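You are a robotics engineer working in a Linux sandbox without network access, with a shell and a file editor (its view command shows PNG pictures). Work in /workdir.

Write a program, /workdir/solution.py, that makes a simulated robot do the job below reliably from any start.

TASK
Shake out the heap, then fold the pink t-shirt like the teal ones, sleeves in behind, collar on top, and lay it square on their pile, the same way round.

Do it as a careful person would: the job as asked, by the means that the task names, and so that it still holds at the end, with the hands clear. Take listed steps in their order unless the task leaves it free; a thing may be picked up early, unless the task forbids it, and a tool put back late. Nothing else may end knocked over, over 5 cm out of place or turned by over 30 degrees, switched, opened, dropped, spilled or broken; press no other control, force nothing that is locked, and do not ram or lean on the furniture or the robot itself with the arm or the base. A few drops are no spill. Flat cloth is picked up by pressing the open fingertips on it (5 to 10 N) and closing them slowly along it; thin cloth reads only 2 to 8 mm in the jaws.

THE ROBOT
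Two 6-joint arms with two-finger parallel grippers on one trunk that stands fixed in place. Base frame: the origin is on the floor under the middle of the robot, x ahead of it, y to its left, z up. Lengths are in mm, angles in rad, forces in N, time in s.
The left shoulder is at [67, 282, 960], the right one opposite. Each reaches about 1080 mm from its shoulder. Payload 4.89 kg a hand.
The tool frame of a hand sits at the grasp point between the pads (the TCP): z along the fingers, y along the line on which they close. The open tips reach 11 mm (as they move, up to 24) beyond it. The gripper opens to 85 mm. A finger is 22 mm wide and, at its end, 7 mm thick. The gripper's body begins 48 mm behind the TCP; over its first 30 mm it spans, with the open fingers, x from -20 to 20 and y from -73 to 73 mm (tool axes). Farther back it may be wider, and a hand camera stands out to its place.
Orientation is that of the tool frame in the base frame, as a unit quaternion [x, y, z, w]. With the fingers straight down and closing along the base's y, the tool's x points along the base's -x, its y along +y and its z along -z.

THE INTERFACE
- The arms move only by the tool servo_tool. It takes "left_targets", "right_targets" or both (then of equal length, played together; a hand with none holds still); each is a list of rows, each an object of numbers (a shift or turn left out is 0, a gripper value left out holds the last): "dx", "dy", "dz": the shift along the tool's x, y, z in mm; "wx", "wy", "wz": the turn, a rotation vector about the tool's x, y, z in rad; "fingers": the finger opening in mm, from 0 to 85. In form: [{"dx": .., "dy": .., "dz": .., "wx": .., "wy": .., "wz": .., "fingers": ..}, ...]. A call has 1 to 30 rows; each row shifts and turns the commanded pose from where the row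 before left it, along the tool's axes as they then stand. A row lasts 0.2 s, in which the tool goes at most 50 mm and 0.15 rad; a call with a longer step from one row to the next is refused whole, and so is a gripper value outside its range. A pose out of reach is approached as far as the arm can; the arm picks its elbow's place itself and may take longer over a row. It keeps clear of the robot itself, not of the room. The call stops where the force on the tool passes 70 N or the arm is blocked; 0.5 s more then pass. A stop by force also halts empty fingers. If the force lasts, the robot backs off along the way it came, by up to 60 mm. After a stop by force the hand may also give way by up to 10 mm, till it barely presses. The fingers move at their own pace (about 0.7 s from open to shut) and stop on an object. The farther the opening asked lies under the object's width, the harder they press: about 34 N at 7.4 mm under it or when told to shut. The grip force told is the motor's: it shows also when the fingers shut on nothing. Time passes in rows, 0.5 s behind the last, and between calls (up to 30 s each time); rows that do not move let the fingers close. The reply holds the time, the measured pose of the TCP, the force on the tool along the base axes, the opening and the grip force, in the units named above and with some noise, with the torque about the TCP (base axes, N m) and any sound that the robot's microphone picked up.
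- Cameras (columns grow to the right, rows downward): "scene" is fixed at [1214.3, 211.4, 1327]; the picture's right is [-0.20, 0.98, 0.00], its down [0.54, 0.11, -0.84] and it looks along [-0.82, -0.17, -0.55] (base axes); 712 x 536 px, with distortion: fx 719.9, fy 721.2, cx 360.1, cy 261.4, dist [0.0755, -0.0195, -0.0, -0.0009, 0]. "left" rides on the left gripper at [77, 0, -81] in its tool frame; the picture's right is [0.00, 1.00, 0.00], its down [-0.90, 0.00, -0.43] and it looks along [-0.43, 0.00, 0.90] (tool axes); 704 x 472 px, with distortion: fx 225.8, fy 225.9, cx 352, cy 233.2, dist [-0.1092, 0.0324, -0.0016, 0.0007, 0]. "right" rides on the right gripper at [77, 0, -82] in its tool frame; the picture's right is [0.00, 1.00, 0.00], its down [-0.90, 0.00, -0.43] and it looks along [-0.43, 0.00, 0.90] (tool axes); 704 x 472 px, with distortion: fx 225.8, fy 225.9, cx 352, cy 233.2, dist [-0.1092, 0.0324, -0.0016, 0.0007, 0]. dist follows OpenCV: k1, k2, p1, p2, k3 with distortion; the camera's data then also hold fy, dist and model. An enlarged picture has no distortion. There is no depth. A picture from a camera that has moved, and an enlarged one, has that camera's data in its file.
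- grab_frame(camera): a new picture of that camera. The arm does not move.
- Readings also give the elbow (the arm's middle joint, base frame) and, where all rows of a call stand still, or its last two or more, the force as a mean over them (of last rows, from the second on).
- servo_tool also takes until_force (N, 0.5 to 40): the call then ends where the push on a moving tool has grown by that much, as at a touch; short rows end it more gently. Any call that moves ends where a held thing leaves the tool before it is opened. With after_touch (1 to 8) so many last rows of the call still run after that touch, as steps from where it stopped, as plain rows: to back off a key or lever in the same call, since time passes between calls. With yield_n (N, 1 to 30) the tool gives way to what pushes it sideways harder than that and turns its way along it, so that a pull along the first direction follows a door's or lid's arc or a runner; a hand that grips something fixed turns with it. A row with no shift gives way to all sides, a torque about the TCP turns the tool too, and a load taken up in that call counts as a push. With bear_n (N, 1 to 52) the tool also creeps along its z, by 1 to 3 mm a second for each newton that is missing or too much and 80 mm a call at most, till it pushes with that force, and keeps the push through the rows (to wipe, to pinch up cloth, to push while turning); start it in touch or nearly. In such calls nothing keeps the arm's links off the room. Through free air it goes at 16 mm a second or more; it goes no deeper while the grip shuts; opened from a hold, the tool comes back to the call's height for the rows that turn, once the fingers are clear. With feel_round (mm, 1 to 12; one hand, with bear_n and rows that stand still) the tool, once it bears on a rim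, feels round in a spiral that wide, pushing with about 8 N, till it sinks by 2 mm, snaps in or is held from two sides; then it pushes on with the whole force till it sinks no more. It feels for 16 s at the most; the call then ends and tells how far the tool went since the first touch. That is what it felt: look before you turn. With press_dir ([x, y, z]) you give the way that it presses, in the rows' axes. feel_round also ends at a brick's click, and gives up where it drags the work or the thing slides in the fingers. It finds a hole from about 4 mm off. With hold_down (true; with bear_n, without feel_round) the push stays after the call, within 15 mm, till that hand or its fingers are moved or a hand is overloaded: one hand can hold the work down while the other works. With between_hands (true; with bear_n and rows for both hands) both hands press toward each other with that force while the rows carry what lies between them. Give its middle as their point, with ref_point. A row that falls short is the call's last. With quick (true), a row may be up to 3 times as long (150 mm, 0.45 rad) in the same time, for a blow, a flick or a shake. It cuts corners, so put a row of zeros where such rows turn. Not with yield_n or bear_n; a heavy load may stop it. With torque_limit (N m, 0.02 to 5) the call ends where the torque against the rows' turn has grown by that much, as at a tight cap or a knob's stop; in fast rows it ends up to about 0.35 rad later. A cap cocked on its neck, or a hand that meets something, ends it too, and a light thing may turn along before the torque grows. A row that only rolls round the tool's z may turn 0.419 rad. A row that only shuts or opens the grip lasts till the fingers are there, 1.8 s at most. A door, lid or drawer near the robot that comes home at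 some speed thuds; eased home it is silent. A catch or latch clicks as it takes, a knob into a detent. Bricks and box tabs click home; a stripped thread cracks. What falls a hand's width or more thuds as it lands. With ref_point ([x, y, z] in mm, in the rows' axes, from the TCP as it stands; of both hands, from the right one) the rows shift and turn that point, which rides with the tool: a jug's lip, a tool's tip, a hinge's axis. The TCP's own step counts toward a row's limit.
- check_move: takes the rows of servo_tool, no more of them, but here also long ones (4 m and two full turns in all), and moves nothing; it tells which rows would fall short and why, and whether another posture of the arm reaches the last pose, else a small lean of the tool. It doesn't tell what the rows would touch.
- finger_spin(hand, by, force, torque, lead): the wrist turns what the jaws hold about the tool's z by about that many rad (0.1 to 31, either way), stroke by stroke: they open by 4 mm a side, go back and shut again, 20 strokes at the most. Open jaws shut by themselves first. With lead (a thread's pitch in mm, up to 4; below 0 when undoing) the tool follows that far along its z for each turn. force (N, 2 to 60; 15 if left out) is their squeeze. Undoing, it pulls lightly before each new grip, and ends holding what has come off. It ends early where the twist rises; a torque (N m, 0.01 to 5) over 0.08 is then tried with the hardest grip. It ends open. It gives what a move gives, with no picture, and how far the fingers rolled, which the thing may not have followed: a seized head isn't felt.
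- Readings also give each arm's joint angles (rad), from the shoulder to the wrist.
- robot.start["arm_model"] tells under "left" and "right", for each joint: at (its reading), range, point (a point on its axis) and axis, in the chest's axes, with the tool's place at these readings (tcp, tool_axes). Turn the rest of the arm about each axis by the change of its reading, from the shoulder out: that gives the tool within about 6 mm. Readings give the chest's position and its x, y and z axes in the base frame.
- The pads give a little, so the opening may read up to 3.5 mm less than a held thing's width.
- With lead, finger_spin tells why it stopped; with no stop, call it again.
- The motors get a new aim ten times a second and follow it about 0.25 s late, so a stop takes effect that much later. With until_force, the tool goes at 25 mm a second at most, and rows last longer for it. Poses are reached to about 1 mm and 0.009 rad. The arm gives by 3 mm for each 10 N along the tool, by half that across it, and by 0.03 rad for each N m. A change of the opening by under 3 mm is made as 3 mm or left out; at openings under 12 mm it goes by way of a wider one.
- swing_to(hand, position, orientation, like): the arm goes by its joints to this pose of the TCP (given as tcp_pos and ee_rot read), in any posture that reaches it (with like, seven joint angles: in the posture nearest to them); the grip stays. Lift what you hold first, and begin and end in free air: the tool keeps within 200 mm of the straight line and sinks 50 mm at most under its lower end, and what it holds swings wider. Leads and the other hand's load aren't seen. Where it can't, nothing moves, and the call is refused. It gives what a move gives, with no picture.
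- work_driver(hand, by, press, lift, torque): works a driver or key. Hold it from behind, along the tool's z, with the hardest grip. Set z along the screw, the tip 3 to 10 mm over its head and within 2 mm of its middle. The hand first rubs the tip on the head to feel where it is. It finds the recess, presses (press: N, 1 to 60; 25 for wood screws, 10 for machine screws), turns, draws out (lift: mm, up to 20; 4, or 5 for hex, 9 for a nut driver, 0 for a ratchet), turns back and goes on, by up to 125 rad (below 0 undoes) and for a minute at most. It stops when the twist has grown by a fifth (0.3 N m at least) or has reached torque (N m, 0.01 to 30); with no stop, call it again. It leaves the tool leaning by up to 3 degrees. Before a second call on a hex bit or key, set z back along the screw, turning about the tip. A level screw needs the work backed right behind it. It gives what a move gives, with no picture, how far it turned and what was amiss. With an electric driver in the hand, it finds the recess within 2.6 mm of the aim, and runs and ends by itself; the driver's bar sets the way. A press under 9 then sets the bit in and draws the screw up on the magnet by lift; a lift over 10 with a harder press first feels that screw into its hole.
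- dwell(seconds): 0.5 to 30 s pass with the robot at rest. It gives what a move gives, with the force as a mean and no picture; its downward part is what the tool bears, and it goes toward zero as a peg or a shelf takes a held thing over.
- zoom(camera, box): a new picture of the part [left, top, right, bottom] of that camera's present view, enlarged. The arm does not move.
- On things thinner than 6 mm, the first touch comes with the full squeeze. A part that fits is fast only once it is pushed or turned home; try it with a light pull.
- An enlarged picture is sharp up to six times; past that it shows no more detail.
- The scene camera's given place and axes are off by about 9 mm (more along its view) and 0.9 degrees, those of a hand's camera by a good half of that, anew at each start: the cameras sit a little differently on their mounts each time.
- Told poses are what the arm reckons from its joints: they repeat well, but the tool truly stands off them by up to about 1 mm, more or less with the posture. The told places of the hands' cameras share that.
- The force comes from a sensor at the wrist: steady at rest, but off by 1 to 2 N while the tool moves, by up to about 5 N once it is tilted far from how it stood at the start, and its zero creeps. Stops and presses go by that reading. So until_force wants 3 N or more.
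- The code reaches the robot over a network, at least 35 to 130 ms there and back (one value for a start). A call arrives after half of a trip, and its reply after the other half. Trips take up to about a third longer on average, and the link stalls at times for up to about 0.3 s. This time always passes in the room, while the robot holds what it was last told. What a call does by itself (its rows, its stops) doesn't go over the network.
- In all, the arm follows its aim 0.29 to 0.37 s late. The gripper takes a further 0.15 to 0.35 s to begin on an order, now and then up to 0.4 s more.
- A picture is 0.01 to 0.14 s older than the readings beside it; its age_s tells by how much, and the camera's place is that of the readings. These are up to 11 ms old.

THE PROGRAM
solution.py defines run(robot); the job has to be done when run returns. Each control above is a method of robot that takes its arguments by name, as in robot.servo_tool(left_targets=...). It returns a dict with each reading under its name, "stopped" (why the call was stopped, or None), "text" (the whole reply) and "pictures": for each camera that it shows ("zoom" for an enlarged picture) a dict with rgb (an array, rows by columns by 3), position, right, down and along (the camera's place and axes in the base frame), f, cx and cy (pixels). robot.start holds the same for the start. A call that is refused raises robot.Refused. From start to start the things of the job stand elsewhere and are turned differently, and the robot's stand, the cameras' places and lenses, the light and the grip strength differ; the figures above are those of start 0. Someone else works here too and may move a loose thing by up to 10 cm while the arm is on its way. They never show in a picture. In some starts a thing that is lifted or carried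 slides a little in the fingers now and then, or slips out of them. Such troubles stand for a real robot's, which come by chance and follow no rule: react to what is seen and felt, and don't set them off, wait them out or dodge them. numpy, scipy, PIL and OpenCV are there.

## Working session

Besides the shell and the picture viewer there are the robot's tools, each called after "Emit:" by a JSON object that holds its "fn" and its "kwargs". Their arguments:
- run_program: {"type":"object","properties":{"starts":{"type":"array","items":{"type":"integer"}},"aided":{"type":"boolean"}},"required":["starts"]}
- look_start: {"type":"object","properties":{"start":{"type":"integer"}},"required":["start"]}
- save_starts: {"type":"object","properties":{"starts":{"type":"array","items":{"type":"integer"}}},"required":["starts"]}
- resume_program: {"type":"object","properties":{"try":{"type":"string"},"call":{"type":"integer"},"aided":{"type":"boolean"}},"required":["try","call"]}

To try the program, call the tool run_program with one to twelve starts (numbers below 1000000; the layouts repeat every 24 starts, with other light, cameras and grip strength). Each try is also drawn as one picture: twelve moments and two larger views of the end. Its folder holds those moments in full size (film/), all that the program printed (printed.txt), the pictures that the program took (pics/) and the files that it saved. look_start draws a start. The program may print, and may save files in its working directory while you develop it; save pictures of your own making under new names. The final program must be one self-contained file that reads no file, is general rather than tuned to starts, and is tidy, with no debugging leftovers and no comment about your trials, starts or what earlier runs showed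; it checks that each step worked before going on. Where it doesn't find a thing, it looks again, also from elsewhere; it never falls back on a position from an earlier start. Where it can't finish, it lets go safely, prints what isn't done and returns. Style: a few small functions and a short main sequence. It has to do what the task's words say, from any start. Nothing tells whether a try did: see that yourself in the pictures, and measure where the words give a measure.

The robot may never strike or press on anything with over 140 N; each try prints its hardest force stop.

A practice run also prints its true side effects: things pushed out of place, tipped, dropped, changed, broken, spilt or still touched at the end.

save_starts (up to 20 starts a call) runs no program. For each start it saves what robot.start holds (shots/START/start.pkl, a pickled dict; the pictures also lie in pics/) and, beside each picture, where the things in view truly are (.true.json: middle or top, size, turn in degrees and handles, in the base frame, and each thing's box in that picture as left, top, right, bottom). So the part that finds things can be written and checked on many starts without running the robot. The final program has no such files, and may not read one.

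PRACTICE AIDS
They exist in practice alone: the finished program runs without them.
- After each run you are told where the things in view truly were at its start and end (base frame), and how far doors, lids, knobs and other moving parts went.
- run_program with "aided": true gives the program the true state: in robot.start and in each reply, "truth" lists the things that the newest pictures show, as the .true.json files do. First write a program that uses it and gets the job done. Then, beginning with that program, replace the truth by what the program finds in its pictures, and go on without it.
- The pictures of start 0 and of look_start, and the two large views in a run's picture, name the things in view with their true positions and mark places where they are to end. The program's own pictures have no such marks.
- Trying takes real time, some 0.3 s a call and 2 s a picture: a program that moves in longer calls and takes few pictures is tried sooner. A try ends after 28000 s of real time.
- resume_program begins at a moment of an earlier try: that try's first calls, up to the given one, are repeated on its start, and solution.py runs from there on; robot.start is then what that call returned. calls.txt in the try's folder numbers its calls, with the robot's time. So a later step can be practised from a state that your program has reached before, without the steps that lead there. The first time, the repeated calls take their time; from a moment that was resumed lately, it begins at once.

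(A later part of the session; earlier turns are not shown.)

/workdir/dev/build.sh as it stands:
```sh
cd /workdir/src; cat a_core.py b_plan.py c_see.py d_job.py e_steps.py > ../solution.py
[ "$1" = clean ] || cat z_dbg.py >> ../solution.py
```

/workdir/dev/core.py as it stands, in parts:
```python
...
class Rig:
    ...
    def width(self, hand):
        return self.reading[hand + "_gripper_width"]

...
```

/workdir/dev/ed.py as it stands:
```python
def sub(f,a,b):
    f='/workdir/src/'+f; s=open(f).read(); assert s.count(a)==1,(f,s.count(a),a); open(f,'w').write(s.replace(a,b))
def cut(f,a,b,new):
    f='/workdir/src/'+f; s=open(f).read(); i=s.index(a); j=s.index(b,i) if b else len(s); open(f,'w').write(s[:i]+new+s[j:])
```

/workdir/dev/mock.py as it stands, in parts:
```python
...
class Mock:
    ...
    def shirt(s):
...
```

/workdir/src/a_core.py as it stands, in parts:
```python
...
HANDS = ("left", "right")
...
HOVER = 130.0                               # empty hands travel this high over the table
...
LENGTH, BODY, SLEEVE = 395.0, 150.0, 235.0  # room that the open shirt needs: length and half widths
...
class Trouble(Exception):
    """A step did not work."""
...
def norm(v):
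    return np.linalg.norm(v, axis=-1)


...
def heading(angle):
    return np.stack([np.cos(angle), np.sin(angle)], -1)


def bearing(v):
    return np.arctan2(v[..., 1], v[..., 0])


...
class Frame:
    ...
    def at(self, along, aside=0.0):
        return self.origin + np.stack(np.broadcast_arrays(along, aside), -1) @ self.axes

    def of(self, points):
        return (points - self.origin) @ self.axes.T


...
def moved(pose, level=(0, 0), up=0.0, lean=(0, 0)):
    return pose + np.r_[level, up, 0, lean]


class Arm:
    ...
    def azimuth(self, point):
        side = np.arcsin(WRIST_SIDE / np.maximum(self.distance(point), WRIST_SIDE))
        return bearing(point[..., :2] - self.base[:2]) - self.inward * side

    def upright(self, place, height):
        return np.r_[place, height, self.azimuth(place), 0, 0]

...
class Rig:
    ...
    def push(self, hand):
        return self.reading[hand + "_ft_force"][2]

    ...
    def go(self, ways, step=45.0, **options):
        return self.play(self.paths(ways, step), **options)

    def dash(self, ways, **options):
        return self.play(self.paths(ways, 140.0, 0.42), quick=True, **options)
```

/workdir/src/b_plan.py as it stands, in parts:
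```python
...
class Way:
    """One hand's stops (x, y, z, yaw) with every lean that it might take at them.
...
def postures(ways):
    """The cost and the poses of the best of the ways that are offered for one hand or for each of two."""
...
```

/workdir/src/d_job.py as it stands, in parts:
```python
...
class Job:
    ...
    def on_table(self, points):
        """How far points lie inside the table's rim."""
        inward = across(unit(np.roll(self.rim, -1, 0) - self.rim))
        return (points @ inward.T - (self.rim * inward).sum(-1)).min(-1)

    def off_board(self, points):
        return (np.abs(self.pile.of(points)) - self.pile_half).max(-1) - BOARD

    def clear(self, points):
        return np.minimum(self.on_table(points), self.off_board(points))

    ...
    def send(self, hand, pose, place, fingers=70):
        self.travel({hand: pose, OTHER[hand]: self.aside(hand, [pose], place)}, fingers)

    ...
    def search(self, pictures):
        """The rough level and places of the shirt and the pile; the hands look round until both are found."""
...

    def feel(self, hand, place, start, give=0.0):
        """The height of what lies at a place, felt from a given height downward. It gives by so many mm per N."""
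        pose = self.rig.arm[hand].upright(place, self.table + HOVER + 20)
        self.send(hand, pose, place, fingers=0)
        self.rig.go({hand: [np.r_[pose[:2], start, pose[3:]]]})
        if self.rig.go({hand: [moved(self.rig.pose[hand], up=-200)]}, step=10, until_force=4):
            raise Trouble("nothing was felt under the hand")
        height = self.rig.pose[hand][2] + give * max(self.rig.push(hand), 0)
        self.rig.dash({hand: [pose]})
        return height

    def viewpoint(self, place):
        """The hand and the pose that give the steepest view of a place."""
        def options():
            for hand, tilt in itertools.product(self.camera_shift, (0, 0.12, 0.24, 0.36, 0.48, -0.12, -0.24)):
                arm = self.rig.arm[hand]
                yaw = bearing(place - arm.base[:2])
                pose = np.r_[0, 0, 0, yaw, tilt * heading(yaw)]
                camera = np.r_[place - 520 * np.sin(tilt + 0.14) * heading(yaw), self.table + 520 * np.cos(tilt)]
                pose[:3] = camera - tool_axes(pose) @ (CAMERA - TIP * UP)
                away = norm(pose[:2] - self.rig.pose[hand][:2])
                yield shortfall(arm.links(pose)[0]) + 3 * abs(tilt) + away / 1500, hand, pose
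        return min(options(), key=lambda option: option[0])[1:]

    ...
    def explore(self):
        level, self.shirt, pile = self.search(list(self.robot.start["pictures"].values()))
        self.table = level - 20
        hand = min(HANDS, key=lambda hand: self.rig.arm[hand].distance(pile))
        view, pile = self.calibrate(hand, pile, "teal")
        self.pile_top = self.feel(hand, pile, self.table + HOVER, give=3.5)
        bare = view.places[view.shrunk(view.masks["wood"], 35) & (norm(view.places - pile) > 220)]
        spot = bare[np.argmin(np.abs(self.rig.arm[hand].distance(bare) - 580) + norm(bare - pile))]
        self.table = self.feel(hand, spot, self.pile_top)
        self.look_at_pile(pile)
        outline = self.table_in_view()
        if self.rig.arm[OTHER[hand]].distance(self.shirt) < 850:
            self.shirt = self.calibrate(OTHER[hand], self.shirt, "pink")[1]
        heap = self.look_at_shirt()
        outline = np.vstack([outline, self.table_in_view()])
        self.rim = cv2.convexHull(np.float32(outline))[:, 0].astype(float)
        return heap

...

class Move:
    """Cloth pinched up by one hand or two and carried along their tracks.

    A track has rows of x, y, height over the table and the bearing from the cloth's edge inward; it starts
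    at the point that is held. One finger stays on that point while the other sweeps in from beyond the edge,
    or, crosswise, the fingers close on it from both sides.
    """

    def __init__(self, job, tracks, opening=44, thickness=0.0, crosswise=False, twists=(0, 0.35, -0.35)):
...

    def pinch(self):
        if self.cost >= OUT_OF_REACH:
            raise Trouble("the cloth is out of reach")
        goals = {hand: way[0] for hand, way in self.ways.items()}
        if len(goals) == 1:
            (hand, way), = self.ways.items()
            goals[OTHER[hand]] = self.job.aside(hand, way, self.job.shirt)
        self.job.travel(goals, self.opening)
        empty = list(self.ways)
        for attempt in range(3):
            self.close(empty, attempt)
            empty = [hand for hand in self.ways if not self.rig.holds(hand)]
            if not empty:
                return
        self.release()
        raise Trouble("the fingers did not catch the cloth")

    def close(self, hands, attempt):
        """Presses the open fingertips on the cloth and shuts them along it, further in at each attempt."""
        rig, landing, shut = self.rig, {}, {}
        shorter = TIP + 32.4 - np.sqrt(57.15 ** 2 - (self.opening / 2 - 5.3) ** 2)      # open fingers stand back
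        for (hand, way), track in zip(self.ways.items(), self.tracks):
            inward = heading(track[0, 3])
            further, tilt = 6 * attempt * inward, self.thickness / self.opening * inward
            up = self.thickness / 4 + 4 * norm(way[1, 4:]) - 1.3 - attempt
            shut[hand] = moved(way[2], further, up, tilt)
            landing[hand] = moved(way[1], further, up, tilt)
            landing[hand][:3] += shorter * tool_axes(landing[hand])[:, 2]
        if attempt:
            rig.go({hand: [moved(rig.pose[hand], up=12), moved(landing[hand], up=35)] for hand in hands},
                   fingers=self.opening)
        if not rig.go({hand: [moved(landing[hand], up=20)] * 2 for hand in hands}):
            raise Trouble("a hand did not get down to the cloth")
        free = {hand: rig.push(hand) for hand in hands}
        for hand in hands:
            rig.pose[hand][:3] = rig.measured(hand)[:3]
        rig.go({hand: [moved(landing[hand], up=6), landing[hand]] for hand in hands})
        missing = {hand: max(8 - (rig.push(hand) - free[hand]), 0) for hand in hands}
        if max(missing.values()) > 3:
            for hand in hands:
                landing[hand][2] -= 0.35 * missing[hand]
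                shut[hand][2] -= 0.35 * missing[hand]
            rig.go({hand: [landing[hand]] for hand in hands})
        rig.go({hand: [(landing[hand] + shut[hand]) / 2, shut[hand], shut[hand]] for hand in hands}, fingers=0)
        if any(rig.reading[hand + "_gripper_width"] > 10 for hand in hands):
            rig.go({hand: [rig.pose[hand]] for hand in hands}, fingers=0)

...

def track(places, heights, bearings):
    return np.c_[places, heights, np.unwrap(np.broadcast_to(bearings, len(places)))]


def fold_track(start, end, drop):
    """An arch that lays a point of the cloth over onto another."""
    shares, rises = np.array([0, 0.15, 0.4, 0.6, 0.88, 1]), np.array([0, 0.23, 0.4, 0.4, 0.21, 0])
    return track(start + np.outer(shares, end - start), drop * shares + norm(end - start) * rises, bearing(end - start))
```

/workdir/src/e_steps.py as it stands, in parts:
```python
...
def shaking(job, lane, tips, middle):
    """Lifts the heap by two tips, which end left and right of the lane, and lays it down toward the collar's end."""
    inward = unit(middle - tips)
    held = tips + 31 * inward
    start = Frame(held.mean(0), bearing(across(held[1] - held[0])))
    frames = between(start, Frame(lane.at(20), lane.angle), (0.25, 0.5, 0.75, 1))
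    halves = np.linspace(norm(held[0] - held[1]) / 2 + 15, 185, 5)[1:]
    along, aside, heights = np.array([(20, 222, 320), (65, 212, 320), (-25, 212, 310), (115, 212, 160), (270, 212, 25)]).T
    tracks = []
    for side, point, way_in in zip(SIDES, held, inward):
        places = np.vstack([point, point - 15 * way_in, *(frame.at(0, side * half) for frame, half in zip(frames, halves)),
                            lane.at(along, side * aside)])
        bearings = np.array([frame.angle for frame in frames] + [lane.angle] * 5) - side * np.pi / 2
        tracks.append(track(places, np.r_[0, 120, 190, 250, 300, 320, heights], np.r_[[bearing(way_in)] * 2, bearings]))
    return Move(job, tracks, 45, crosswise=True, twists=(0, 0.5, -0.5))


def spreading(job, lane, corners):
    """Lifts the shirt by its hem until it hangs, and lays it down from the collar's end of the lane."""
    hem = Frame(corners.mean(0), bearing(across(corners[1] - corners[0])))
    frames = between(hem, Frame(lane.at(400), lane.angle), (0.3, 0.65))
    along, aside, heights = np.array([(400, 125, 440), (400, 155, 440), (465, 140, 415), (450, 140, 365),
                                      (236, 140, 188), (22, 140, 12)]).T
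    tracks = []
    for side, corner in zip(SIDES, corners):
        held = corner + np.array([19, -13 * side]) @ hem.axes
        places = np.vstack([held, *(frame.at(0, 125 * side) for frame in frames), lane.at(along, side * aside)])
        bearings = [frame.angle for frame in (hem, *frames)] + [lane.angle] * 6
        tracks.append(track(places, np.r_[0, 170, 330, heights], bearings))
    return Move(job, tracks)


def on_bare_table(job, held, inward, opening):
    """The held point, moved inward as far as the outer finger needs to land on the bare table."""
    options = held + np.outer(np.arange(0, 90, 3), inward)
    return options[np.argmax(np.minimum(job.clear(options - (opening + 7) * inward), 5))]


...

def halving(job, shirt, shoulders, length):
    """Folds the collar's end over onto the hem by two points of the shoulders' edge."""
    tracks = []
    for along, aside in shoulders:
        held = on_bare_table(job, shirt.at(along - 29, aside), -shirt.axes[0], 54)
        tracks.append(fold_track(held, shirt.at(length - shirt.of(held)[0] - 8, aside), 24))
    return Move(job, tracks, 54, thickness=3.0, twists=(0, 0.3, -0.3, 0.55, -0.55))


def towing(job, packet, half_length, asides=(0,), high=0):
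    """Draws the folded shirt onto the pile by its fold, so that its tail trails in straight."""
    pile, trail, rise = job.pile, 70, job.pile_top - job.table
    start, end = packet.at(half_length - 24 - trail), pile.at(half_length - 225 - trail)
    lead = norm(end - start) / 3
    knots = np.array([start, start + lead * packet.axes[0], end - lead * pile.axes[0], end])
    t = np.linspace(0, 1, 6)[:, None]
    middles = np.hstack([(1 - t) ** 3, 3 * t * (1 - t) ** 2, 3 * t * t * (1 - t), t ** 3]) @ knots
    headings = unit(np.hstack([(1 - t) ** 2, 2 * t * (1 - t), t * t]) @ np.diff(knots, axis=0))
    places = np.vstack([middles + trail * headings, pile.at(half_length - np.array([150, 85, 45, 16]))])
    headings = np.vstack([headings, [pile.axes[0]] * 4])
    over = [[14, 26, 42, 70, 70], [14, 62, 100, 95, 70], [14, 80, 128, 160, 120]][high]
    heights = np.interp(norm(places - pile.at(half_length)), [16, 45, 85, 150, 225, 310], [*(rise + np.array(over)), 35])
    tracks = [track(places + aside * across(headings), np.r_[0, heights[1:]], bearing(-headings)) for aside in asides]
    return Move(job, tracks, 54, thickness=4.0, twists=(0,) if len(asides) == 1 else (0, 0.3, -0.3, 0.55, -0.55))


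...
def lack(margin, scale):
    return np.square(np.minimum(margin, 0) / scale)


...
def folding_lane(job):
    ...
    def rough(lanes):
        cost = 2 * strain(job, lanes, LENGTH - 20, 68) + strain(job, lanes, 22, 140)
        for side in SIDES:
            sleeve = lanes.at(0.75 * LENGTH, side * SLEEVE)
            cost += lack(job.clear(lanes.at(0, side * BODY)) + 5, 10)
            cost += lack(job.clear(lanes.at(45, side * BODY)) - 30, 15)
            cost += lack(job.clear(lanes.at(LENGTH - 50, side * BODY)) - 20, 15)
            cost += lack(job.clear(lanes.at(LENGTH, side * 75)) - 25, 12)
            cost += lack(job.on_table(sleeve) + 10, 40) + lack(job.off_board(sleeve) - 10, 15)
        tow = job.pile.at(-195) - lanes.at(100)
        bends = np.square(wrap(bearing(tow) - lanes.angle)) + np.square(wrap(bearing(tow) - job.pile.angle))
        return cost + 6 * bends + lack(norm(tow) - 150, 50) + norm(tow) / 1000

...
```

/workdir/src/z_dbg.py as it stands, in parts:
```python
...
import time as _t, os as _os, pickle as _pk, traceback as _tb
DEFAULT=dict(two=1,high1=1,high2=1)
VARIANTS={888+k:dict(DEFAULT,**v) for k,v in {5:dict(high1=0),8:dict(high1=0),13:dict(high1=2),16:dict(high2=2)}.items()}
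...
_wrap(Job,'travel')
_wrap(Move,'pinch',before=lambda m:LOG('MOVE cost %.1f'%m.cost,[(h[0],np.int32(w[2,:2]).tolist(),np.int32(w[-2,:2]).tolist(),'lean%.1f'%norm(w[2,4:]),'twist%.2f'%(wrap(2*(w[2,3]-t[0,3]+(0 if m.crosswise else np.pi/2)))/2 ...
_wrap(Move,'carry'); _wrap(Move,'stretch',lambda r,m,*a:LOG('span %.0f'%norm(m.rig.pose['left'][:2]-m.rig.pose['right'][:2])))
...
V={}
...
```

View /tmp/m.png

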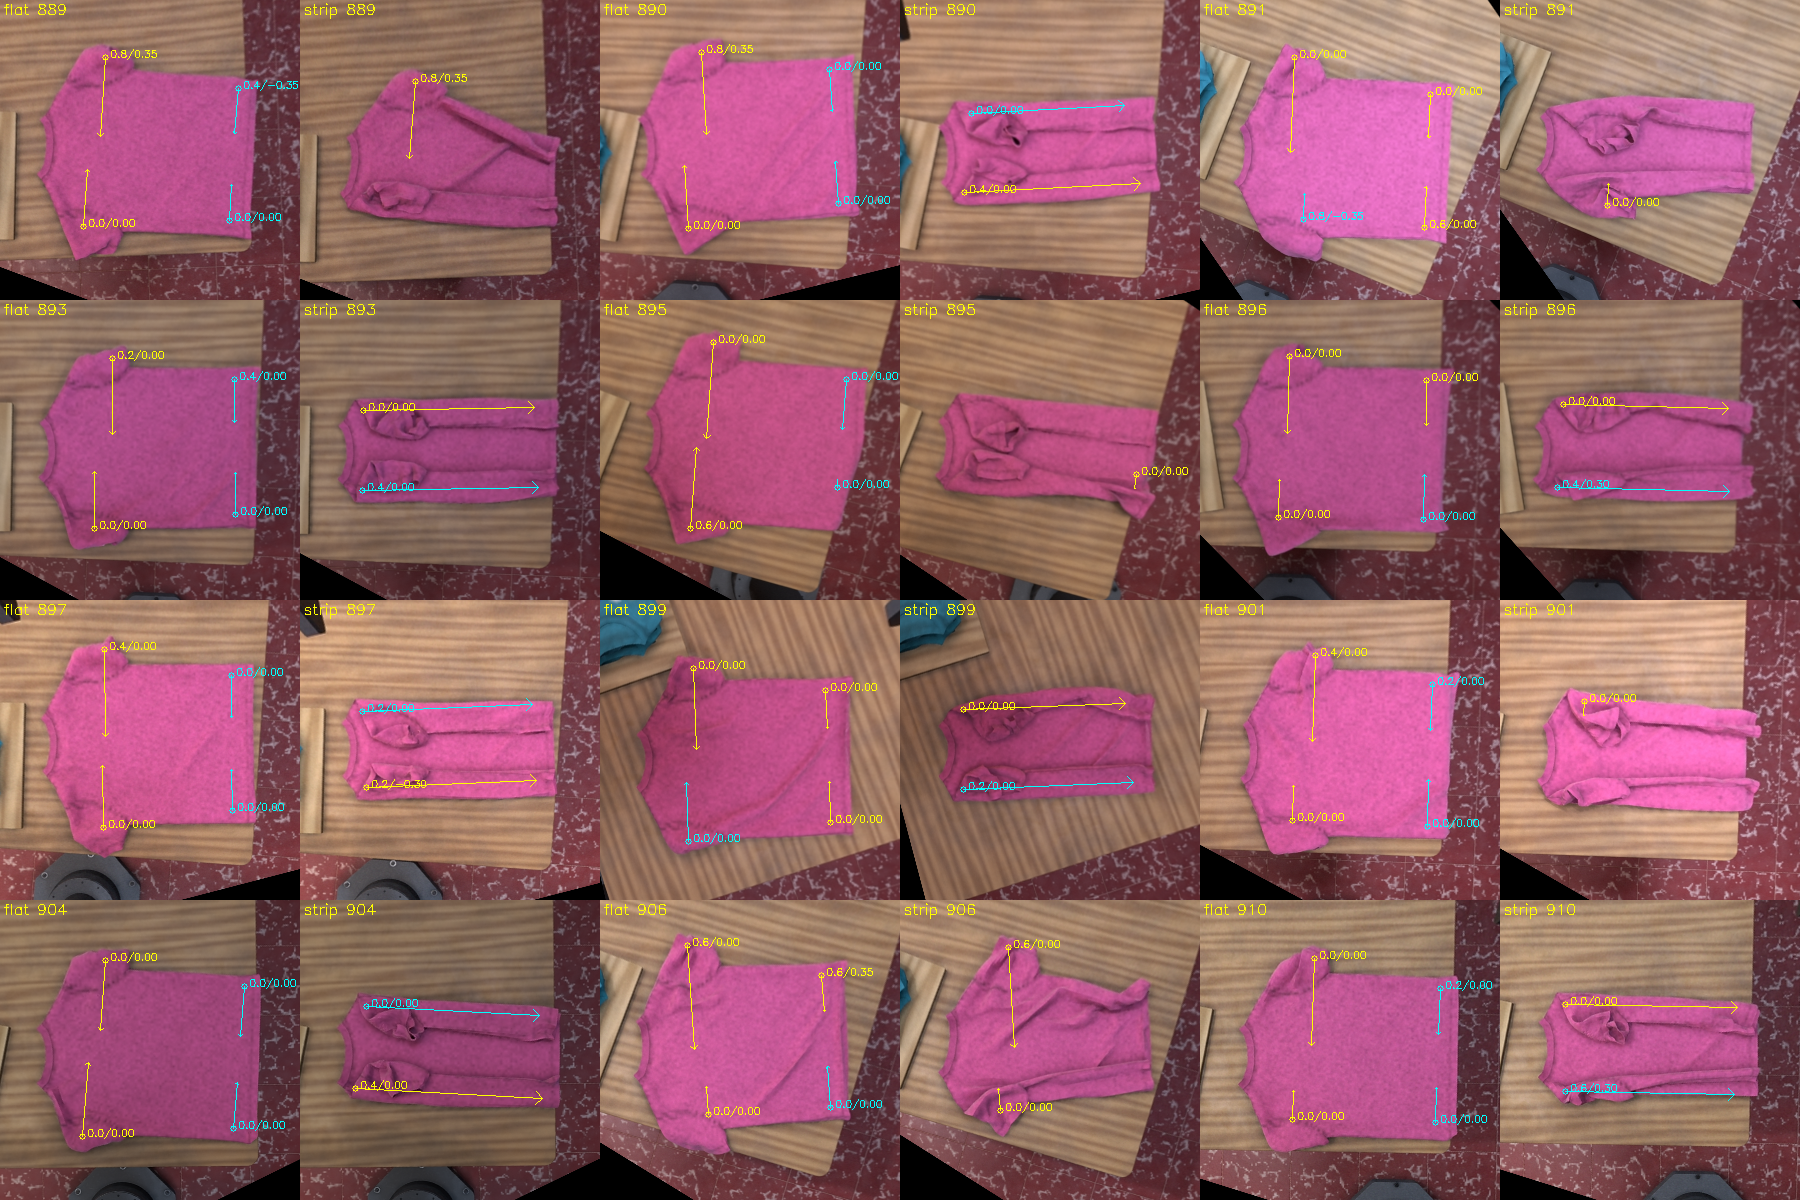

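```bash
cd /workdir; sed -n 1,75p runs/012_start895/log.txt | cut -c1-190; grep -h "rows 21" runs/012_start*/log.txt | cut -c1-110 | awk 'NR%2==1'
```

```text
variant two=1 high1=1 high2=1
1 t 2.6 dt2 rows 4 l:[501.2, 331.6, 1232.3] F[0.3, -0.1, 0.3] w85.1 g0.0 r:[500.8, -329.4, 1231.6] F[-0.5, -0.3, 0.3] w85.1 g0.0 
2 grab_frame {'camera': 'left'}
3 grab_frame {'camera': 'right'}
search (775, array([409.5122108 , 272.77827763]), array([381.08724832, 640.24832215]))
4 t 8.7 dt8 rows 6 l:[390.3, 735.3, 1214.2] F[0.2, 0.2, 0.5] w70.4 g0.1 r:[501.2, -331.4, 1231.5] F[-0.5, 0.1, 0.0] w70.4 g0.1 
5 zoom {'camera': 'left', 'box': [150, 0, 550, 290]}
6 t 12.1 dt5 rows 7 l:[474.2, 613.8, 1214.5] F[0.3, 0.1, 0.4] w70.4 g0.0 r:[501.3, -330.5, 1231.5] F[-0.2, -0.1, -0.1] w70.4 g0.0 
7 zoom {'camera': 'left', 'box': [150, 0, 550, 290]}
shift left [ 5.8 -4.3]
8 t 14.3 dt4 rows 5 l:[384.0, 657.6, 929.8] F[0.7, 0.6, 0.6] w0.0 g29.2 r:[501.1, -330.2, 1231.9] F[0.0, -0.6, 0.2] w0.0 g32.0 
9 t 15.3 dt3 rows 1 l:[384.4, 657.5, 909.4] F[0.0, 0.3, 0.6] w0.0 g29.1 
10 t 21.0 dt12 rows 21 l:[383.7, 657.1, 800.8] F[-2.5, -3.4, 9.3] w0.0 g29.8 stopped in row 14 (left hand): the force on the tool changed by as much as was asked; the commanded pose now lies
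11 t 21.9 dt4 rows 1 l:[384.9, 658.5, 926.6] F[-0.4, 0.5, 0.4] w0.0 g28.8 
felt 808.9
12 t 23.2 dt3 rows 2 l:[604.8, 624.3, 927.3] F[0.1, 0.8, 0.2] w0.0 g29.6 r:[501.9, -330.5, 1231.7] F[0.0, 0.1, 0.2] w0.0 g31.9 
13 t 24.6 dt3 rows 3 l:[604.2, 624.8, 832.0] F[-0.2, 0.3, 1.1] w0.0 g29.2 
14 t 28.3 dt6 rows 21 l:[604.3, 625.0, 763.6] F[-0.1, -0.5, 1.9] w0.0 g28.7 stopped in row 9 (left hand): the force on the tool changed by as much as was asked; the commanded pose now lies o
15 t 29.6 dt3 rows 2 l:[602.7, 624.1, 929.6] F[0.5, 0.2, 0.5] w0.0 g29.0 
felt 739.1
16 t 31.9 dt4 rows 3 l:[387.8, 662.4, 1177.5] F[0.3, 0.3, 0.4] w70.7 g0.1 r:[500.8, -331.6, 1231.5] F[-0.3, 0.3, 0.2] w70.1 g0.0 
17 zoom {'camera': 'left', 'box': [150, 0, 550, 290]}
LOOK pile 17 at 384 657 792 0.000 area 28532 print 513 left
PILE [382.5 656.6] 85.4 [189. 172.]
18 grab_frame {'camera': 'left'}
19 t 35.4 dt4 rows 6 l:[388.5, 661.0, 1177.5] F[0.1, 0.7, 0.4] w70.7 g0.0 r:[301.5, 219.7, 1196.3] F[-0.4, 0.2, 0.0] w70.1 g0.0 
20 zoom {'camera': 'right', 'box': [150, 0, 550, 290]}
21 t 38.8 dt6 rows 7 l:[387.0, 661.8, 1177.6] F[0.3, 0.5, 0.2] w70.7 g0.1 r:[432.8, 154.0, 1196.6] F[0.0, 0.1, 0.0] w70.1 g0.2 
22 zoom {'camera': 'right', 'box': [150, 0, 550, 290]}
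shift right [5.3 1.6]
23 t 41.8 dt5 rows 5 l:[412.6, 276.2, 1178.9] F[0.4, 0.3, 0.5] w70.7 g0.2 r:[470.4, -293.5, 1083.1] F[0.3, 0.4, -0.1] w70.1 g0.1 
24 zoom {'camera': 'left', 'box': [150, 0, 550, 290]}
LOOK start 24 at 420 271 739 -0.080 area 26064 print 5 left
25 grab_frame {'camera': 'left'}
RIM [[936, 271], [915, 600], [900, 762], [894, 786], [876, 840], [867, 861], [855, 885], [846, 894], [837, 897], [324, 897], [312, 894], [303, 891], [279, 879], [255, 855], [246, 837], [243,
LANE [551 131] 105 rel 20
STEP shake_out
FIRST [551 131] rel 20
MOVE cost 0.6 [('r', [342, 219], [274, 335], 'lean0.2', 'twist0.00'), ('l', [493, 300], [683, 448], 'lean0.0', 'twist0.00')]
26 t 74.4 dt42 rows 5 l:[491.7, 300.8, 894.7] F[0.1, 0.8, 0.5] w44.8 g0.2 r:[338.0, 214.8, 890.7] F[-0.1, -0.1, 0.1] w45.1 g0.0 
27 t 75.9 dt14 rows 4 l:[492.3, 300.1, 780.5] F[0.2, 0.7, 0.8] w44.8 g0.0 r:[339.1, 215.4, 778.0] F[-0.6, -0.2, 0.6] w45.1 g0.1 
28 t 77.0 dt22 rows 2 l:[493.7, 300.4, 764.1] F[-0.1, 0.5, 9.3] w45.1 g1.3 r:[338.7, 216.4, 763.3] F[-1.0, -0.6, 6.3] w45.1 g0.1 
29 t 78.9 dt41 rows 3 l:[493.8, 301.4, 766.5] F[0.3, 1.8, 10.3] w4.0 g39.6 r:[338.7, 216.4, 765.9] F[0.8, -1.5, 7.6] w5.6 g8.3 
30 t 82.2 dt80 rows 12 l:[722.1, 199.6, 1084.4] F[-0.3, 0.4, 0.4] w4.0 g40.0 r:[367.0, 101.6, 1084.3] F[0.1, 0.0, -0.7] w5.1 g7.9 
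31 t 84.3 dt48 rows 4 l:[747.7, 206.6, 1084.1] F[-2.3, -0.2, -0.5] w4.0 g39.9 r:[341.9, 94.8, 1084.1] F[2.4, 0.7, -0.8] w5.1 g7.0 stopped in row 4 (left hand): the force on the tool changed 
span 421
32 t 86.0 dt38 rows 5 l:[756.2, 163.0, 1074.1] F[-1.8, 0.6, 0.6] w4.0 g39.7 r:[358.4, 53.7, 1074.0] F[1.7, 1.1, -0.5] w5.1 g7.4 
33 t 88.7 dt60 rows 10 l:[678.3, 446.8, 789.3] F[-1.2, -0.4, 0.5] w4.0 g39.5 r:[288.2, 335.9, 787.4] F[1.4, 1.3, -0.2] w5.1 g7.3 
34 t 90.3 dt32 rows 1 l:[678.4, 446.8, 789.1] F[0.3, 0.1, 0.5] w25.9 g0.0 r:[288.5, 335.9, 787.3] F[-0.4, 0.5, -0.4] w26.4 g0.0 
35 t 91.4 dt18 rows 2 l:[678.2, 447.1, 893.7] F[0.1, 0.5, -0.3] w25.9 g0.1 r:[289.2, 336.2, 892.8] F[-0.4, 0.8, -1.1] w26.4 g0.0 
36 t 94.5 dt12 rows 7 l:[510.7, 295.1, 1177.9] F[-0.3, 0.4, 0.0] w70.1 g0.1 r:[472.5, -291.8, 1082.5] F[-0.3, 0.0, -0.4] w70.1 g0.0 
37 zoom {'camera': 'left', 'box': [150, 0, 550, 290]}
LOOK laid 37 at 487 306 739 0.269 area 84172 print 586 left
STEP spread
MOVE cost 3.1 [('r', [401, 167], [410, 115], 'lean0.0', 'twist0.00'), ('l', [648, 212], [680, 189], 'lean0.0', 'twist0.00')]
38 t 98.8 dt6 rows 9 l:[652.4, 191.2, 894.4] F[0.1, 0.3, 0.4] w44.0 g0.0 r:[404.8, 146.9, 893.9] F[-0.5, 0.2, 0.3] w44.0 g0.1 
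39 t 100.3 dt7 rows 4 l:[653.2, 192.0, 780.8] F[-0.1, 0.4, 0.8] w44.0 g0.1 r:[405.1, 147.1, 780.8] F[-0.2, -0.3, 0.3] w44.0 g0.1 
40 t 101.4 dt17 rows 2 l:[652.5, 190.7, 763.2] F[-1.1, 0.7, 8.7] w44.5 g1.7 r:[405.2, 146.7, 763.2] F[-0.9, -0.4, 5.9] w44.5 g0.8 
41 t 103.3 dt50 rows 3 l:[649.1, 211.3, 765.7] F[0.3, -1.8, 8.4] w1.6 g39.7 r:[402.1, 167.1, 765.7] F[-0.5, -2.5, 8.6] w1.6 g39.7 
42 t 106.8 dt60 rows 14 l:[563.2, 549.8, 1203.3] F[0.2, 0.1, -0.4] w1.6 g39.7 r:[329.0, 464.5, 1197.8] F[-1.6, 0.4, 1.2] w1.6 g39.7 
43 t 108.7 dt28 rows 4 l:[582.5, 555.2, 1204.0] F[-2.3, -0.2, -0.1] w1.6 g40.1 r:[310.5, 459.2, 1197.3] F[1.0, 1.0, 0.6] w1.6 g40.0 stopped in row 4 (left hand): the force on the tool change
span 288
44 t 113.4 dt86 rows 20 l:[683.9, 191.1, 775.2] F[-2.0, 0.0, 0.3] w1.6 g40.0 r:[408.8, 111.1, 775.3] F[1.7, 1.5, 0.3] w1.6 g39.6 
45 t 114.9 dt23 rows 1 l:[684.6, 191.4, 774.9] F[0.3, 0.6, 0.2] w25.6 g0.1 r:[408.7, 111.6, 775.2] F[0.0, 0.2, 0.1] w25.6 g0.1 
46 t 116.8 dt30 rows 2 l:[684.6, 191.9, 892.5] F[0.4, 0.2, 0.5] w25.6 g0.0 r:[409.0, 111.4, 892.1] F[-0.6, -0.2, 0.7] w25.6 g0.1 
47 t 119.6 dt15 rows 9 l:[505.1, 320.4, 1176.9] F[0.1, 0.4, 0.4] w70.7 g0.0 r:[469.9, -291.6, 1082.4] F[-0.2, -0.1, -0.2] w70.4 g0.1 
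48 zoom {'camera': 'left', 'box': [150, 0, 550, 290]}
LOOK flat 48 at 459 282 739 0.269 area 113728 print 0 left
STEP fold_sides
measure [512  88] 101.4 L 391 W 296
MOVE cost 0.9 [('r', [436, 113], [450, 116], 'lean0.0', 'twist0.00'), ('l', [294, 347], [437, 376], 'lean0.6', 'twist0.00')]
49 t 123.1 dt5 rows 4 l:[277.4, 328.2, 889.0] F[-0.1, 1.3, -0.9] w43.5 g0.1 r:[413.8, 109.9, 892.9] F[0.4, 0.3, -0.3] w44.5 g0.1 
50 t 124.6 dt9 rows 4 l:[276.5, 329.4, 777.8] F[0.2, 1.1, -0.5] w43.5 g0.1 r:[414.2, 110.1, 779.5] F[0.3, 0.0, 0.2] w44.5 g0.0 
51 t 125.7 dt28 rows 2 l:[277.8, 331.4, 765.2] F[2.6, 5.2, 21.9] w45.1 g5.1 r:[414.6, 109.6, 763.9] F[-0.8, -1.3, 9.3] w44.8 g1.4 
52 t 127.6 dt53 rows 3 l:[298.7, 332.2, 767.8] F[3.3, 1.6, 16.6] w2.9 g39.5 r:[436.4, 114.1, 766.2] F[-0.2, 1.3, 5.9] w4.0 g11.4 
10 t 17.2 dt9 rows 21 l:[801.1, 461.7, 812.6] F[0.0, -0.5, -0.3] w0.0 g21.0 stopped in row 12 (left hand): the
80 t 157.0 dt137 rows 21 l:[800.8, 549.2, 825.0] F[0.6, -0.6, 0.3] w3.5 g26.9 
14 t 25.3 dt5 rows 21 l:[601.7, 337.7, 764.0] F[-0.1, -0.1, 0.3] w0.0 g27.7 stopped in row 7 (left hand): the 
14 t 27.2 dt5 rows 21 l:[517.8, 775.8, 763.6] F[0.2, -0.4, 1.6] w0.0 g29.7 stopped in row 7 (left hand): the f
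10 t 17.8 dt7 rows 21 l:[699.2, 479.4, 812.5] F[-0.4, -0.2, -0.1] w0.0 g35.1 stopped in row 10 (left hand): th
10 t 21.0 dt12 rows 21 l:[383.7, 657.1, 800.8] F[-2.5, -3.4, 9.3] w0.0 g29.8 stopped in row 14 (left hand): th
105 t 224.6 dt97 rows 21 l:[387.1, 749.4, 848.0] F[0.4, 0.2, 0.5] w3.5 g39.7 
14 t 24.8 dt4 rows 21 l:[486.1, 808.4, 763.8] F[0.2, -0.2, 1.6] w0.0 g27.1 stopped in row 7 (left hand): the f
14 t 25.6 dt4 rows 21 l:[429.3, -73.7, 763.9] F[-0.7, -0.3, 1.2] w0.0 g22.8 stopped in row 7 (left hand): the 
10 t 19.2 dt8 rows 21 l:[448.7, 707.9, 813.1] F[0.1, 0.5, -0.1] w0.0 g18.1 stopped in row 10 (left hand): the 
10 t 16.9 dt6 rows 21 l:[694.2, 472.7, 812.8] F[0.3, 0.0, 0.2] w0.0 g22.8 stopped in row 8 (left hand): the fo
86 t 153.3 dt160 rows 21 l:[706.6, 548.2, 828.6] F[0.2, -0.6, 0.6] w3.6 g27.3 
14 t 24.9 dt5 rows 21 l:[489.1, 28.6, 763.8] F[0.1, -0.4, 0.6] w0.0 g14.3 stopped in row 7 (left hand): the fo
14 t 23.9 dt6 rows 21 l:[675.1, 396.3, 764.0] F[0.4, 0.1, 1.7] w0.0 g17.0 stopped in row 7 (left hand): the fo
14 t 25.2 dt4 rows 21 l:[639.4, 415.8, 764.0] F[-0.1, 0.0, 1.7] w0.0 g23.1 stopped in row 7 (left hand): the f
```

View /workdir/runs/012_start895/film.png

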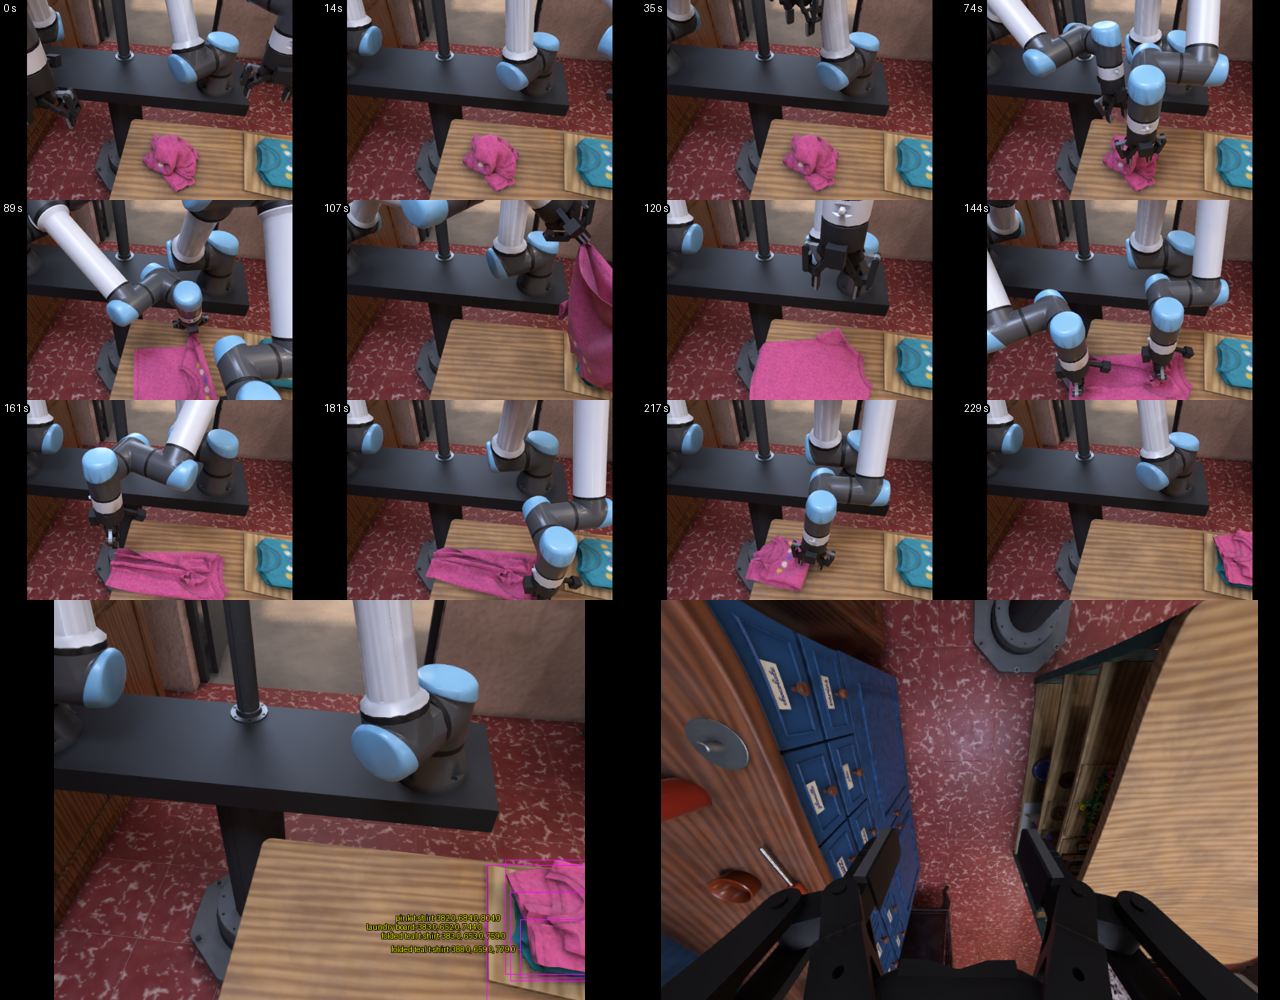

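```bash
cd /workdir; ls runs/012_start895/film; python3 - <<'EOF'
import re,glob,numpy as np
for d in sorted(glob.glob('runs/01[12]_*')):
    t=open(d+'/log.txt').read()
    la=re.search(r'LANE \[\s*(-?\d+)\s+(-?\d+)\] (-?\d+)',t); m=re.search(r'measure \[\s*(-?\d+)\s+(-?\d+)\] ([\d.]+) L (\d+)',t)
    o=np.array(la.groups(),float); q=np.array(m.groups(),float); a=np.radians(o[2]); dd=q[:2]-o[:2]
    print(d[5:],'along %.0f aside %.0f turn %.1f L %d'%(dd@[np.cos(a),np.sin(a)],dd@[-np.sin(a),np.cos(a)],q[2]-o[2],q[3]), re.findall(r'span (\d+)',t))
EOF
```

```text
00_0s.png
01_14s.png
02_35s.png
03_74s.png
04_89s.png
05_107s.png
06_120s.png
07_144s.png
08_161s.png
09_181s.png
10_217s.png
11_229s.png
011_start864 along 2 aside 13 turn -2.5 L 389 ['423', '277']
011_start865 along 7 aside 9 turn -4.5 L 381 ['416', '278']
011_start866 along -3 aside -13 turn 1.0 L 395 ['436', '282']
011_start867 along 5 aside -13 turn 3.0 L 392 ['421', '286']
011_start871 along 3 aside -10 turn 0.5 L 391 ['419', '287']
011_start872 along 8 aside 18 turn -4.5 L 370 ['424', '290']
011_start875 along 5 aside 3 turn 0.0 L 383 ['416', '279']
011_start879 along -1 aside 11 turn -3.5 L 391 ['419', '279']
011_start881 along 1 aside -11 turn 2.5 L 390 ['410', '277']
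011_start882 along 4 aside -21 turn 3.5 L 397 ['421', '292']
011_start885 along 4 aside 6 turn -1.5 L 384 ['427', '282']
011_start886 along 1 aside 14 turn -4.0 L 392 ['426', '288']
012_start889 along -6 aside 9 turn -4.3 L 388 ['415', '276']
012_start890 along -4 aside -6 turn 3.3 L 388 ['428', '280']
012_start891 along 6 aside 4 turn -2.9 L 383 ['425', '274']
012_start893 along 6 aside -11 turn 0.3 L 391 ['415', '271']
012_start895 along -31 aside 49 turn -3.6 L 391 ['421', '288']
012_start896 along 3 aside 15 turn -1.9 L 385 ['423', '288']
012_start897 along 7 aside 2 turn 0.3 L 380 ['402', '268']
012_start899 along 11 aside -17 turn 1.9 L 383 ['421', '281']
012_start901 along -3 aside 22 turn -2.3 L 376 ['431', '282']
012_start904 along -3 aside 15 turn -4.5 L 404 ['429', '293']
012_start906 along 9 aside -22 turn 4.1 L 386 ['414', '284']
012_start910 along -3 aside 10 turn -2.0 L 394 ['420', '281']
```

```bash
cd /workdir; python3 - <<'EOF'
exec(open('dev/ed.py').read())
cut('d_job.py','    def feel(','    def viewpoint','''    def feel(self, hand, place, start):
        """The height of what lies at a place, felt from a given height downward."""
        pose = self.rig.arm[hand].upright(place, self.table + HOVER + 20)
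        self.send(hand, pose, place, fingers=0)
        self.rig.go({hand: [np.r_[pose[:2], start, pose[3:]]]})
        free = self.rig.push(hand)
        if self.rig.go({hand: [moved(self.rig.pose[hand], up=-200)]}, step=10, until_force=4):
            raise Trouble("nothing was felt under the hand")
        for _ in range(4):                  # a soft thing has given way
            if self.rig.push(hand) - free > 2.3:
                self.rig.go({hand: [moved(self.rig.pose[hand], up=4)]})
        height = self.rig.pose[hand][2]
        self.rig.dash({hand: [pose]})
        return height

''')
sub('d_job.py',', give=3.5)',')')
cut('d_job.py','class Move:','    def pinch(self):','''class Track:
    """The way of a point of the cloth: its places, its heights over the table and the bearings from the edge inward.

    One finger stays on the point while the other sweeps in from beyond the edge, or, crosswise, the fingers close
    on it from both sides, along the edge.
    """

    def __init__(self, places, heights, bearings, crosswise=False):
        self.places, self.heights, self.crosswise = np.asarray(places), heights, crosswise
        self.bearings = np.unwrap(np.broadcast_to(bearings, len(places)))


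def arch(start, end, drop, crosswise=False):
    """The track that lays a point of the cloth over onto another."""
    shares, rises = np.array([0, 0.15, 0.4, 0.6, 0.88, 1]), np.array([0, 0.23, 0.4, 0.4, 0.21, 0])
    heights = drop * shares + norm(end - start) * rises
    return Track(start + np.outer(shares, end - start), heights, bearing(end - start), crosswise)


class Move:
    """Cloth pinched up by one hand or two and carried along their tracks."""

    def __init__(self, job, tracks, opening=44, thickness=0.0, twists=(0, 0.35, -0.35)):
        self.job, self.rig, self.tracks, self.opening, self.thickness = job, job.rig, tracks, opening, thickness
        self.cost, self.ways = np.inf, {}
        for hands in itertools.permutations(HANDS, len(tracks)):
            cost, ways = postures([list(self.offers(hand, track, twists)) for hand, track in zip(hands, tracks)])
            if cost < self.cost:
                self.cost, self.ways = cost, dict(zip(hands, ways))

    def offers(self, hand, track, twists):
        arm = self.rig.arm[hand]
        quarter, sweep = (0, 0) if track.crosswise else (np.pi / 2, self.opening / 2)
        for twist in twists:
            inward = track.bearings + twist * np.linspace(1, 0, len(track.places))
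            stops = np.c_[track.places, self.job.table + track.heights, inward + quarter]
            landing = stops[0] - np.r_[sweep * heading(inward[0]), 0, 0]
            stops = np.vstack([landing, landing, stops, stops[-1]])
            stops[[0, -1], 2] = self.job.table + HOVER
            roll = np.mean(stops[:, 3] - arm.azimuth(stops))
            for turn in np.pi * np.arange(-4, 5):
                if abs(roll + turn) < 2.95:
                    yield Way(arm, stops + [0, 0, 0, turn], self.job.floor, 6 * twist ** 2)

''')
sub('d_job.py','inward = heading(track[0, 3])','inward = heading(track.bearings[0])')
cut('d_job.py','\n\ndef track(places',None,'')
sub('e_steps.py','tracks.append(track(places, np.r_[0, 120, 190, 250, 300, 320, heights], np.r_[[bearing(way_in)] * 2, bearings]))\n    return Move(job, tracks, 45, crosswise=True, twists',
 'bearings = np.r_[[bearing(way_in)] * 2, bearings]\n        tracks.append(Track(places, np.r_[0, 120, 190, 250, 300, 320, heights], bearings, crosswise=True))\n    return Move(job, tracks, 45, twists')
sub('e_steps.py','tracks.append(track(places, np.r_[0, 170','tracks.append(Track(places, np.r_[0, 170')
cut('e_steps.py','def on_bare_table(','def halving','''def on_bare_table(job, held, inward, lead):
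    """The held point, moved inward until the table is bare for a finger so far outside of it."""
    options = held + np.outer(np.arange(0, 90, 3), inward)
    return options[np.argmax(np.minimum(job.clear(options - lead * inward), 5))]


def turning_in(job, shirt, points):
    """Folds points of the shirt's edge, given as along and aside, over the line of the pile's width."""
    tracks = []
    for along, aside in points:
        side, sleeve = np.sign(aside), abs(aside) > BODY + 15
        half = job.pile_half[1] + np.interp(along, [50, 250], [-8, V["sleeve"]])
        held = on_bare_table(job, shirt.at(along, aside - 22 * side), -side * shirt.axes[1], 9 if sleeve else 51)
        end = min(2 * half - abs(shirt.of(held)[1]), half - 25)
        tracks.append(arch(held, shirt.at(along, side * end), 12, crosswise=sleeve))
    return Move(job, tracks)


''')
sub('e_steps.py','-shirt.axes[0], 54)\n        tracks.append(fold_track(','-shirt.axes[0], 61)\n        tracks.append(arch(')
sub('e_steps.py','tracks = [track(places + aside','tracks = [Track(places + aside')
sub('e_steps.py','''cost += lack(job.on_table(sleeve) + 10, 40) + lack(job.off_board(sleeve) - 10, 15)
        tow''','''cost += lack(job.on_table(sleeve) + 15, 12) + lack(job.off_board(sleeve) - 10, 15)
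        tow''')
sub('z_dbg.py',"t[0,3]+(0 if m.crosswise else np.pi/2)","t.bearings[0]+(0 if t.crosswise else np.pi/2)")
sub('z_dbg.py',"DEFAULT=dict(two=1,high1=1,high2=1)","DEFAULT=dict(two=1,high1=0,high2=1,sleeve=0)")
EOF
sh dev/build.sh; export OMP_NUM_THREADS=1; time python3 dev/mock.py $(seq 0 23) | cut -c1-220
```

```text
0 0 sim 127 cpu 26 gap 27 room 22 lane vu[289   6] 7 first [308 156] 22 0.2rl 0.5rl 0.2rl 0.7l 0.0l 0.4rl 0.7rl two-hand tow cost 0.7
1 1 sim 114 cpu 25 gap 25 room 15 lane vu[202   4] -2 first [300 210] 88 1.8rl 6.5rl 0.0rl 3.1rl 4.1rl 0.0l two-hand tow cost 583.0
2 2 sim 120 cpu 16 gap 19 room 5 lane vu[190   6] -6 first [143  41] -21 3.8lr 2.1lr 0.0rl 3.5rl 1.4lr 3.8lr two-hand tow cost 3.8
3 3 sim 136 cpu 16 gap 28 room 10 lane vu[287  43] 23 first [168  17] -7 4.9rl 3.1rl 0.0l 0.0l 0.0l 0.0l 4.4rl 0.0l two-hand tow cost 862.9
4 4 sim 118 cpu 14 gap 28 room 17 lane vu[246  10] 4 first [159 104] -11 1.5rl 1.4rl 0.0rl 0.2rl 1.1rl 0.0l two-hand tow cost 107.6
5 5 sim 117 cpu 17 gap 22 room 14 lane vu[233   5] 3 first [151  41] -12 2.6rl 2.9rl 0.0rl 1.3rl 1.8rl 0.0l two-hand tow cost 431.6
6 6 sim 122 cpu 19 gap 12 room 17 lane vu[234   7] 2 first [184  26] -13 1.8lr 1.0rl 0.0rl 0.0rl 0.9rl 3.1rl two-hand tow cost 3.1
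7 7 sim 120 cpu 22 gap 1 room 21 lane vu[251  10] 6 first [251  10] 6 1.0rl 3.1rl 0.6rl 0.0rl 2.9rl 0.2l two-hand tow cost 594.3
8 8 sim 125 cpu 22 gap 27 room 21 lane vu[217 -10] 2 first [225   0] 2 1.1rl 3.6rl 0.5rl 0.0l 0.0l 2.3rl 0.0l two-hand tow cost 527.9
9 9 sim 127 cpu 25 gap 20 room 15 lane vu[197  23] -6 first [195  43] -21 5.4lr 0.6lr 0.0rl 0.4rl 1.7rl 2.7rl two-hand tow cost 2.7
10 10 sim 118 cpu 18 gap 17 room 13 lane vu[231  -2] 3 first [157  73] -12 1.7rl 1.5rl 0.0rl 0.1rl 1.3rl 3.7rl two-hand tow cost 3.7
11 11 sim 126 cpu 26 gap 26 room 25 lane vu[447 139] 63 first [447 139] 63 0.5rl 0.6rl 0.2rl 0.0l 0.0l 0.6rl 0.0l two-hand tow cost 788.6
12 12 sim 119 cpu 19 gap 22 room 18 lane vu[192  13] -5 first [181   4] -5 1.3lr 2.3lr 0.0rl 0.3rl 1.4lr 3.3rl two-hand tow cost 3.3
13 13 sim 117 cpu 29 gap 13 room 19 lane vu[170  21] -8 first [160  22] -8 3.4rl 3.5rl 0.0rl 0.2rl 2.1rl 0.0l two-hand tow cost 439.7
14 14 sim 116 cpu 19 gap 25 room 10 lane vu[231 -12] 1 first [150  25] -14 2.5rl 3.0rl 0.0rl 1.2rl 1.7rl 0.0l two-hand tow cost 208.6
15 15 sim 123 cpu 30 gap -1 room 4 lane vu[172  12] -8 first [148  55] -23 11.2lr 1.2lr 0.1rl 1.8rl 1.9lr 3.2lr two-hand tow cost 3.2
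16 16 sim 122 cpu 17 gap 22 room 28 lane vu[171  21] -10 first [171  21] -10 1.8lr 0.6lr 0.0rl 0.1rl 1.0lr 2.2lr two-hand tow cost 2.2
17 17 sim 119 cpu 15 gap 27 room 16 lane vu[307   0] 3 first [307   0] 3 0.6lr 0.6lr 0.0rl 0.7rl 0.3lr 1.1lr two-hand tow cost 1.1
18 18 sim 129 cpu 23 gap 24 room 18 lane vu[360 100] 47 first [323 152] 77 2.9rl 2.6rl 2.3rl 2.2l 0.0l 1.8rl 0.0l two-hand tow cost 962.4
19 19 sim 115 cpu 18 gap 21 room 24 lane vu[186   7] -6 first [186   7] -6 1.5rl 1.7rl 0.0rl 0.0rl 1.0rl 0.0l two-hand tow cost 108.2
20 20 sim 118 cpu 15 gap 22 room 27 lane vu[230   5] 2 first [230   5] 2 0.5rl 0.2rl 0.0rl 0.0rl 1.0rl 2.7rl two-hand tow cost 2.7
21 21 sim 124 cpu 25 gap 22 room 6 lane vu[200  13] -4 first [147  38] -19 7.1lr 1.3lr 0.0rl 1.6rl 1.9lr 3.2lr two-hand tow cost 3.2
22 22 sim 128 cpu 17 gap 29 room 21 lane vu[426 128] 61 first [349 150] 76 0.8rl 0.6rl 1.0lr 0.2l 0.0l 0.7rl 0.0l two-hand tow cost 842.9
23 23 sim 122 cpu 17 gap 20 room 17 lane vu[240   0] 1 first [173  27] -14 4.2lr 1.2lr 0.0rl 0.7rl 1.7lr 3.2lr two-hand tow cost 3.2
real	4m13.829s
user	7m30.881s
sys	0m23.737s
```

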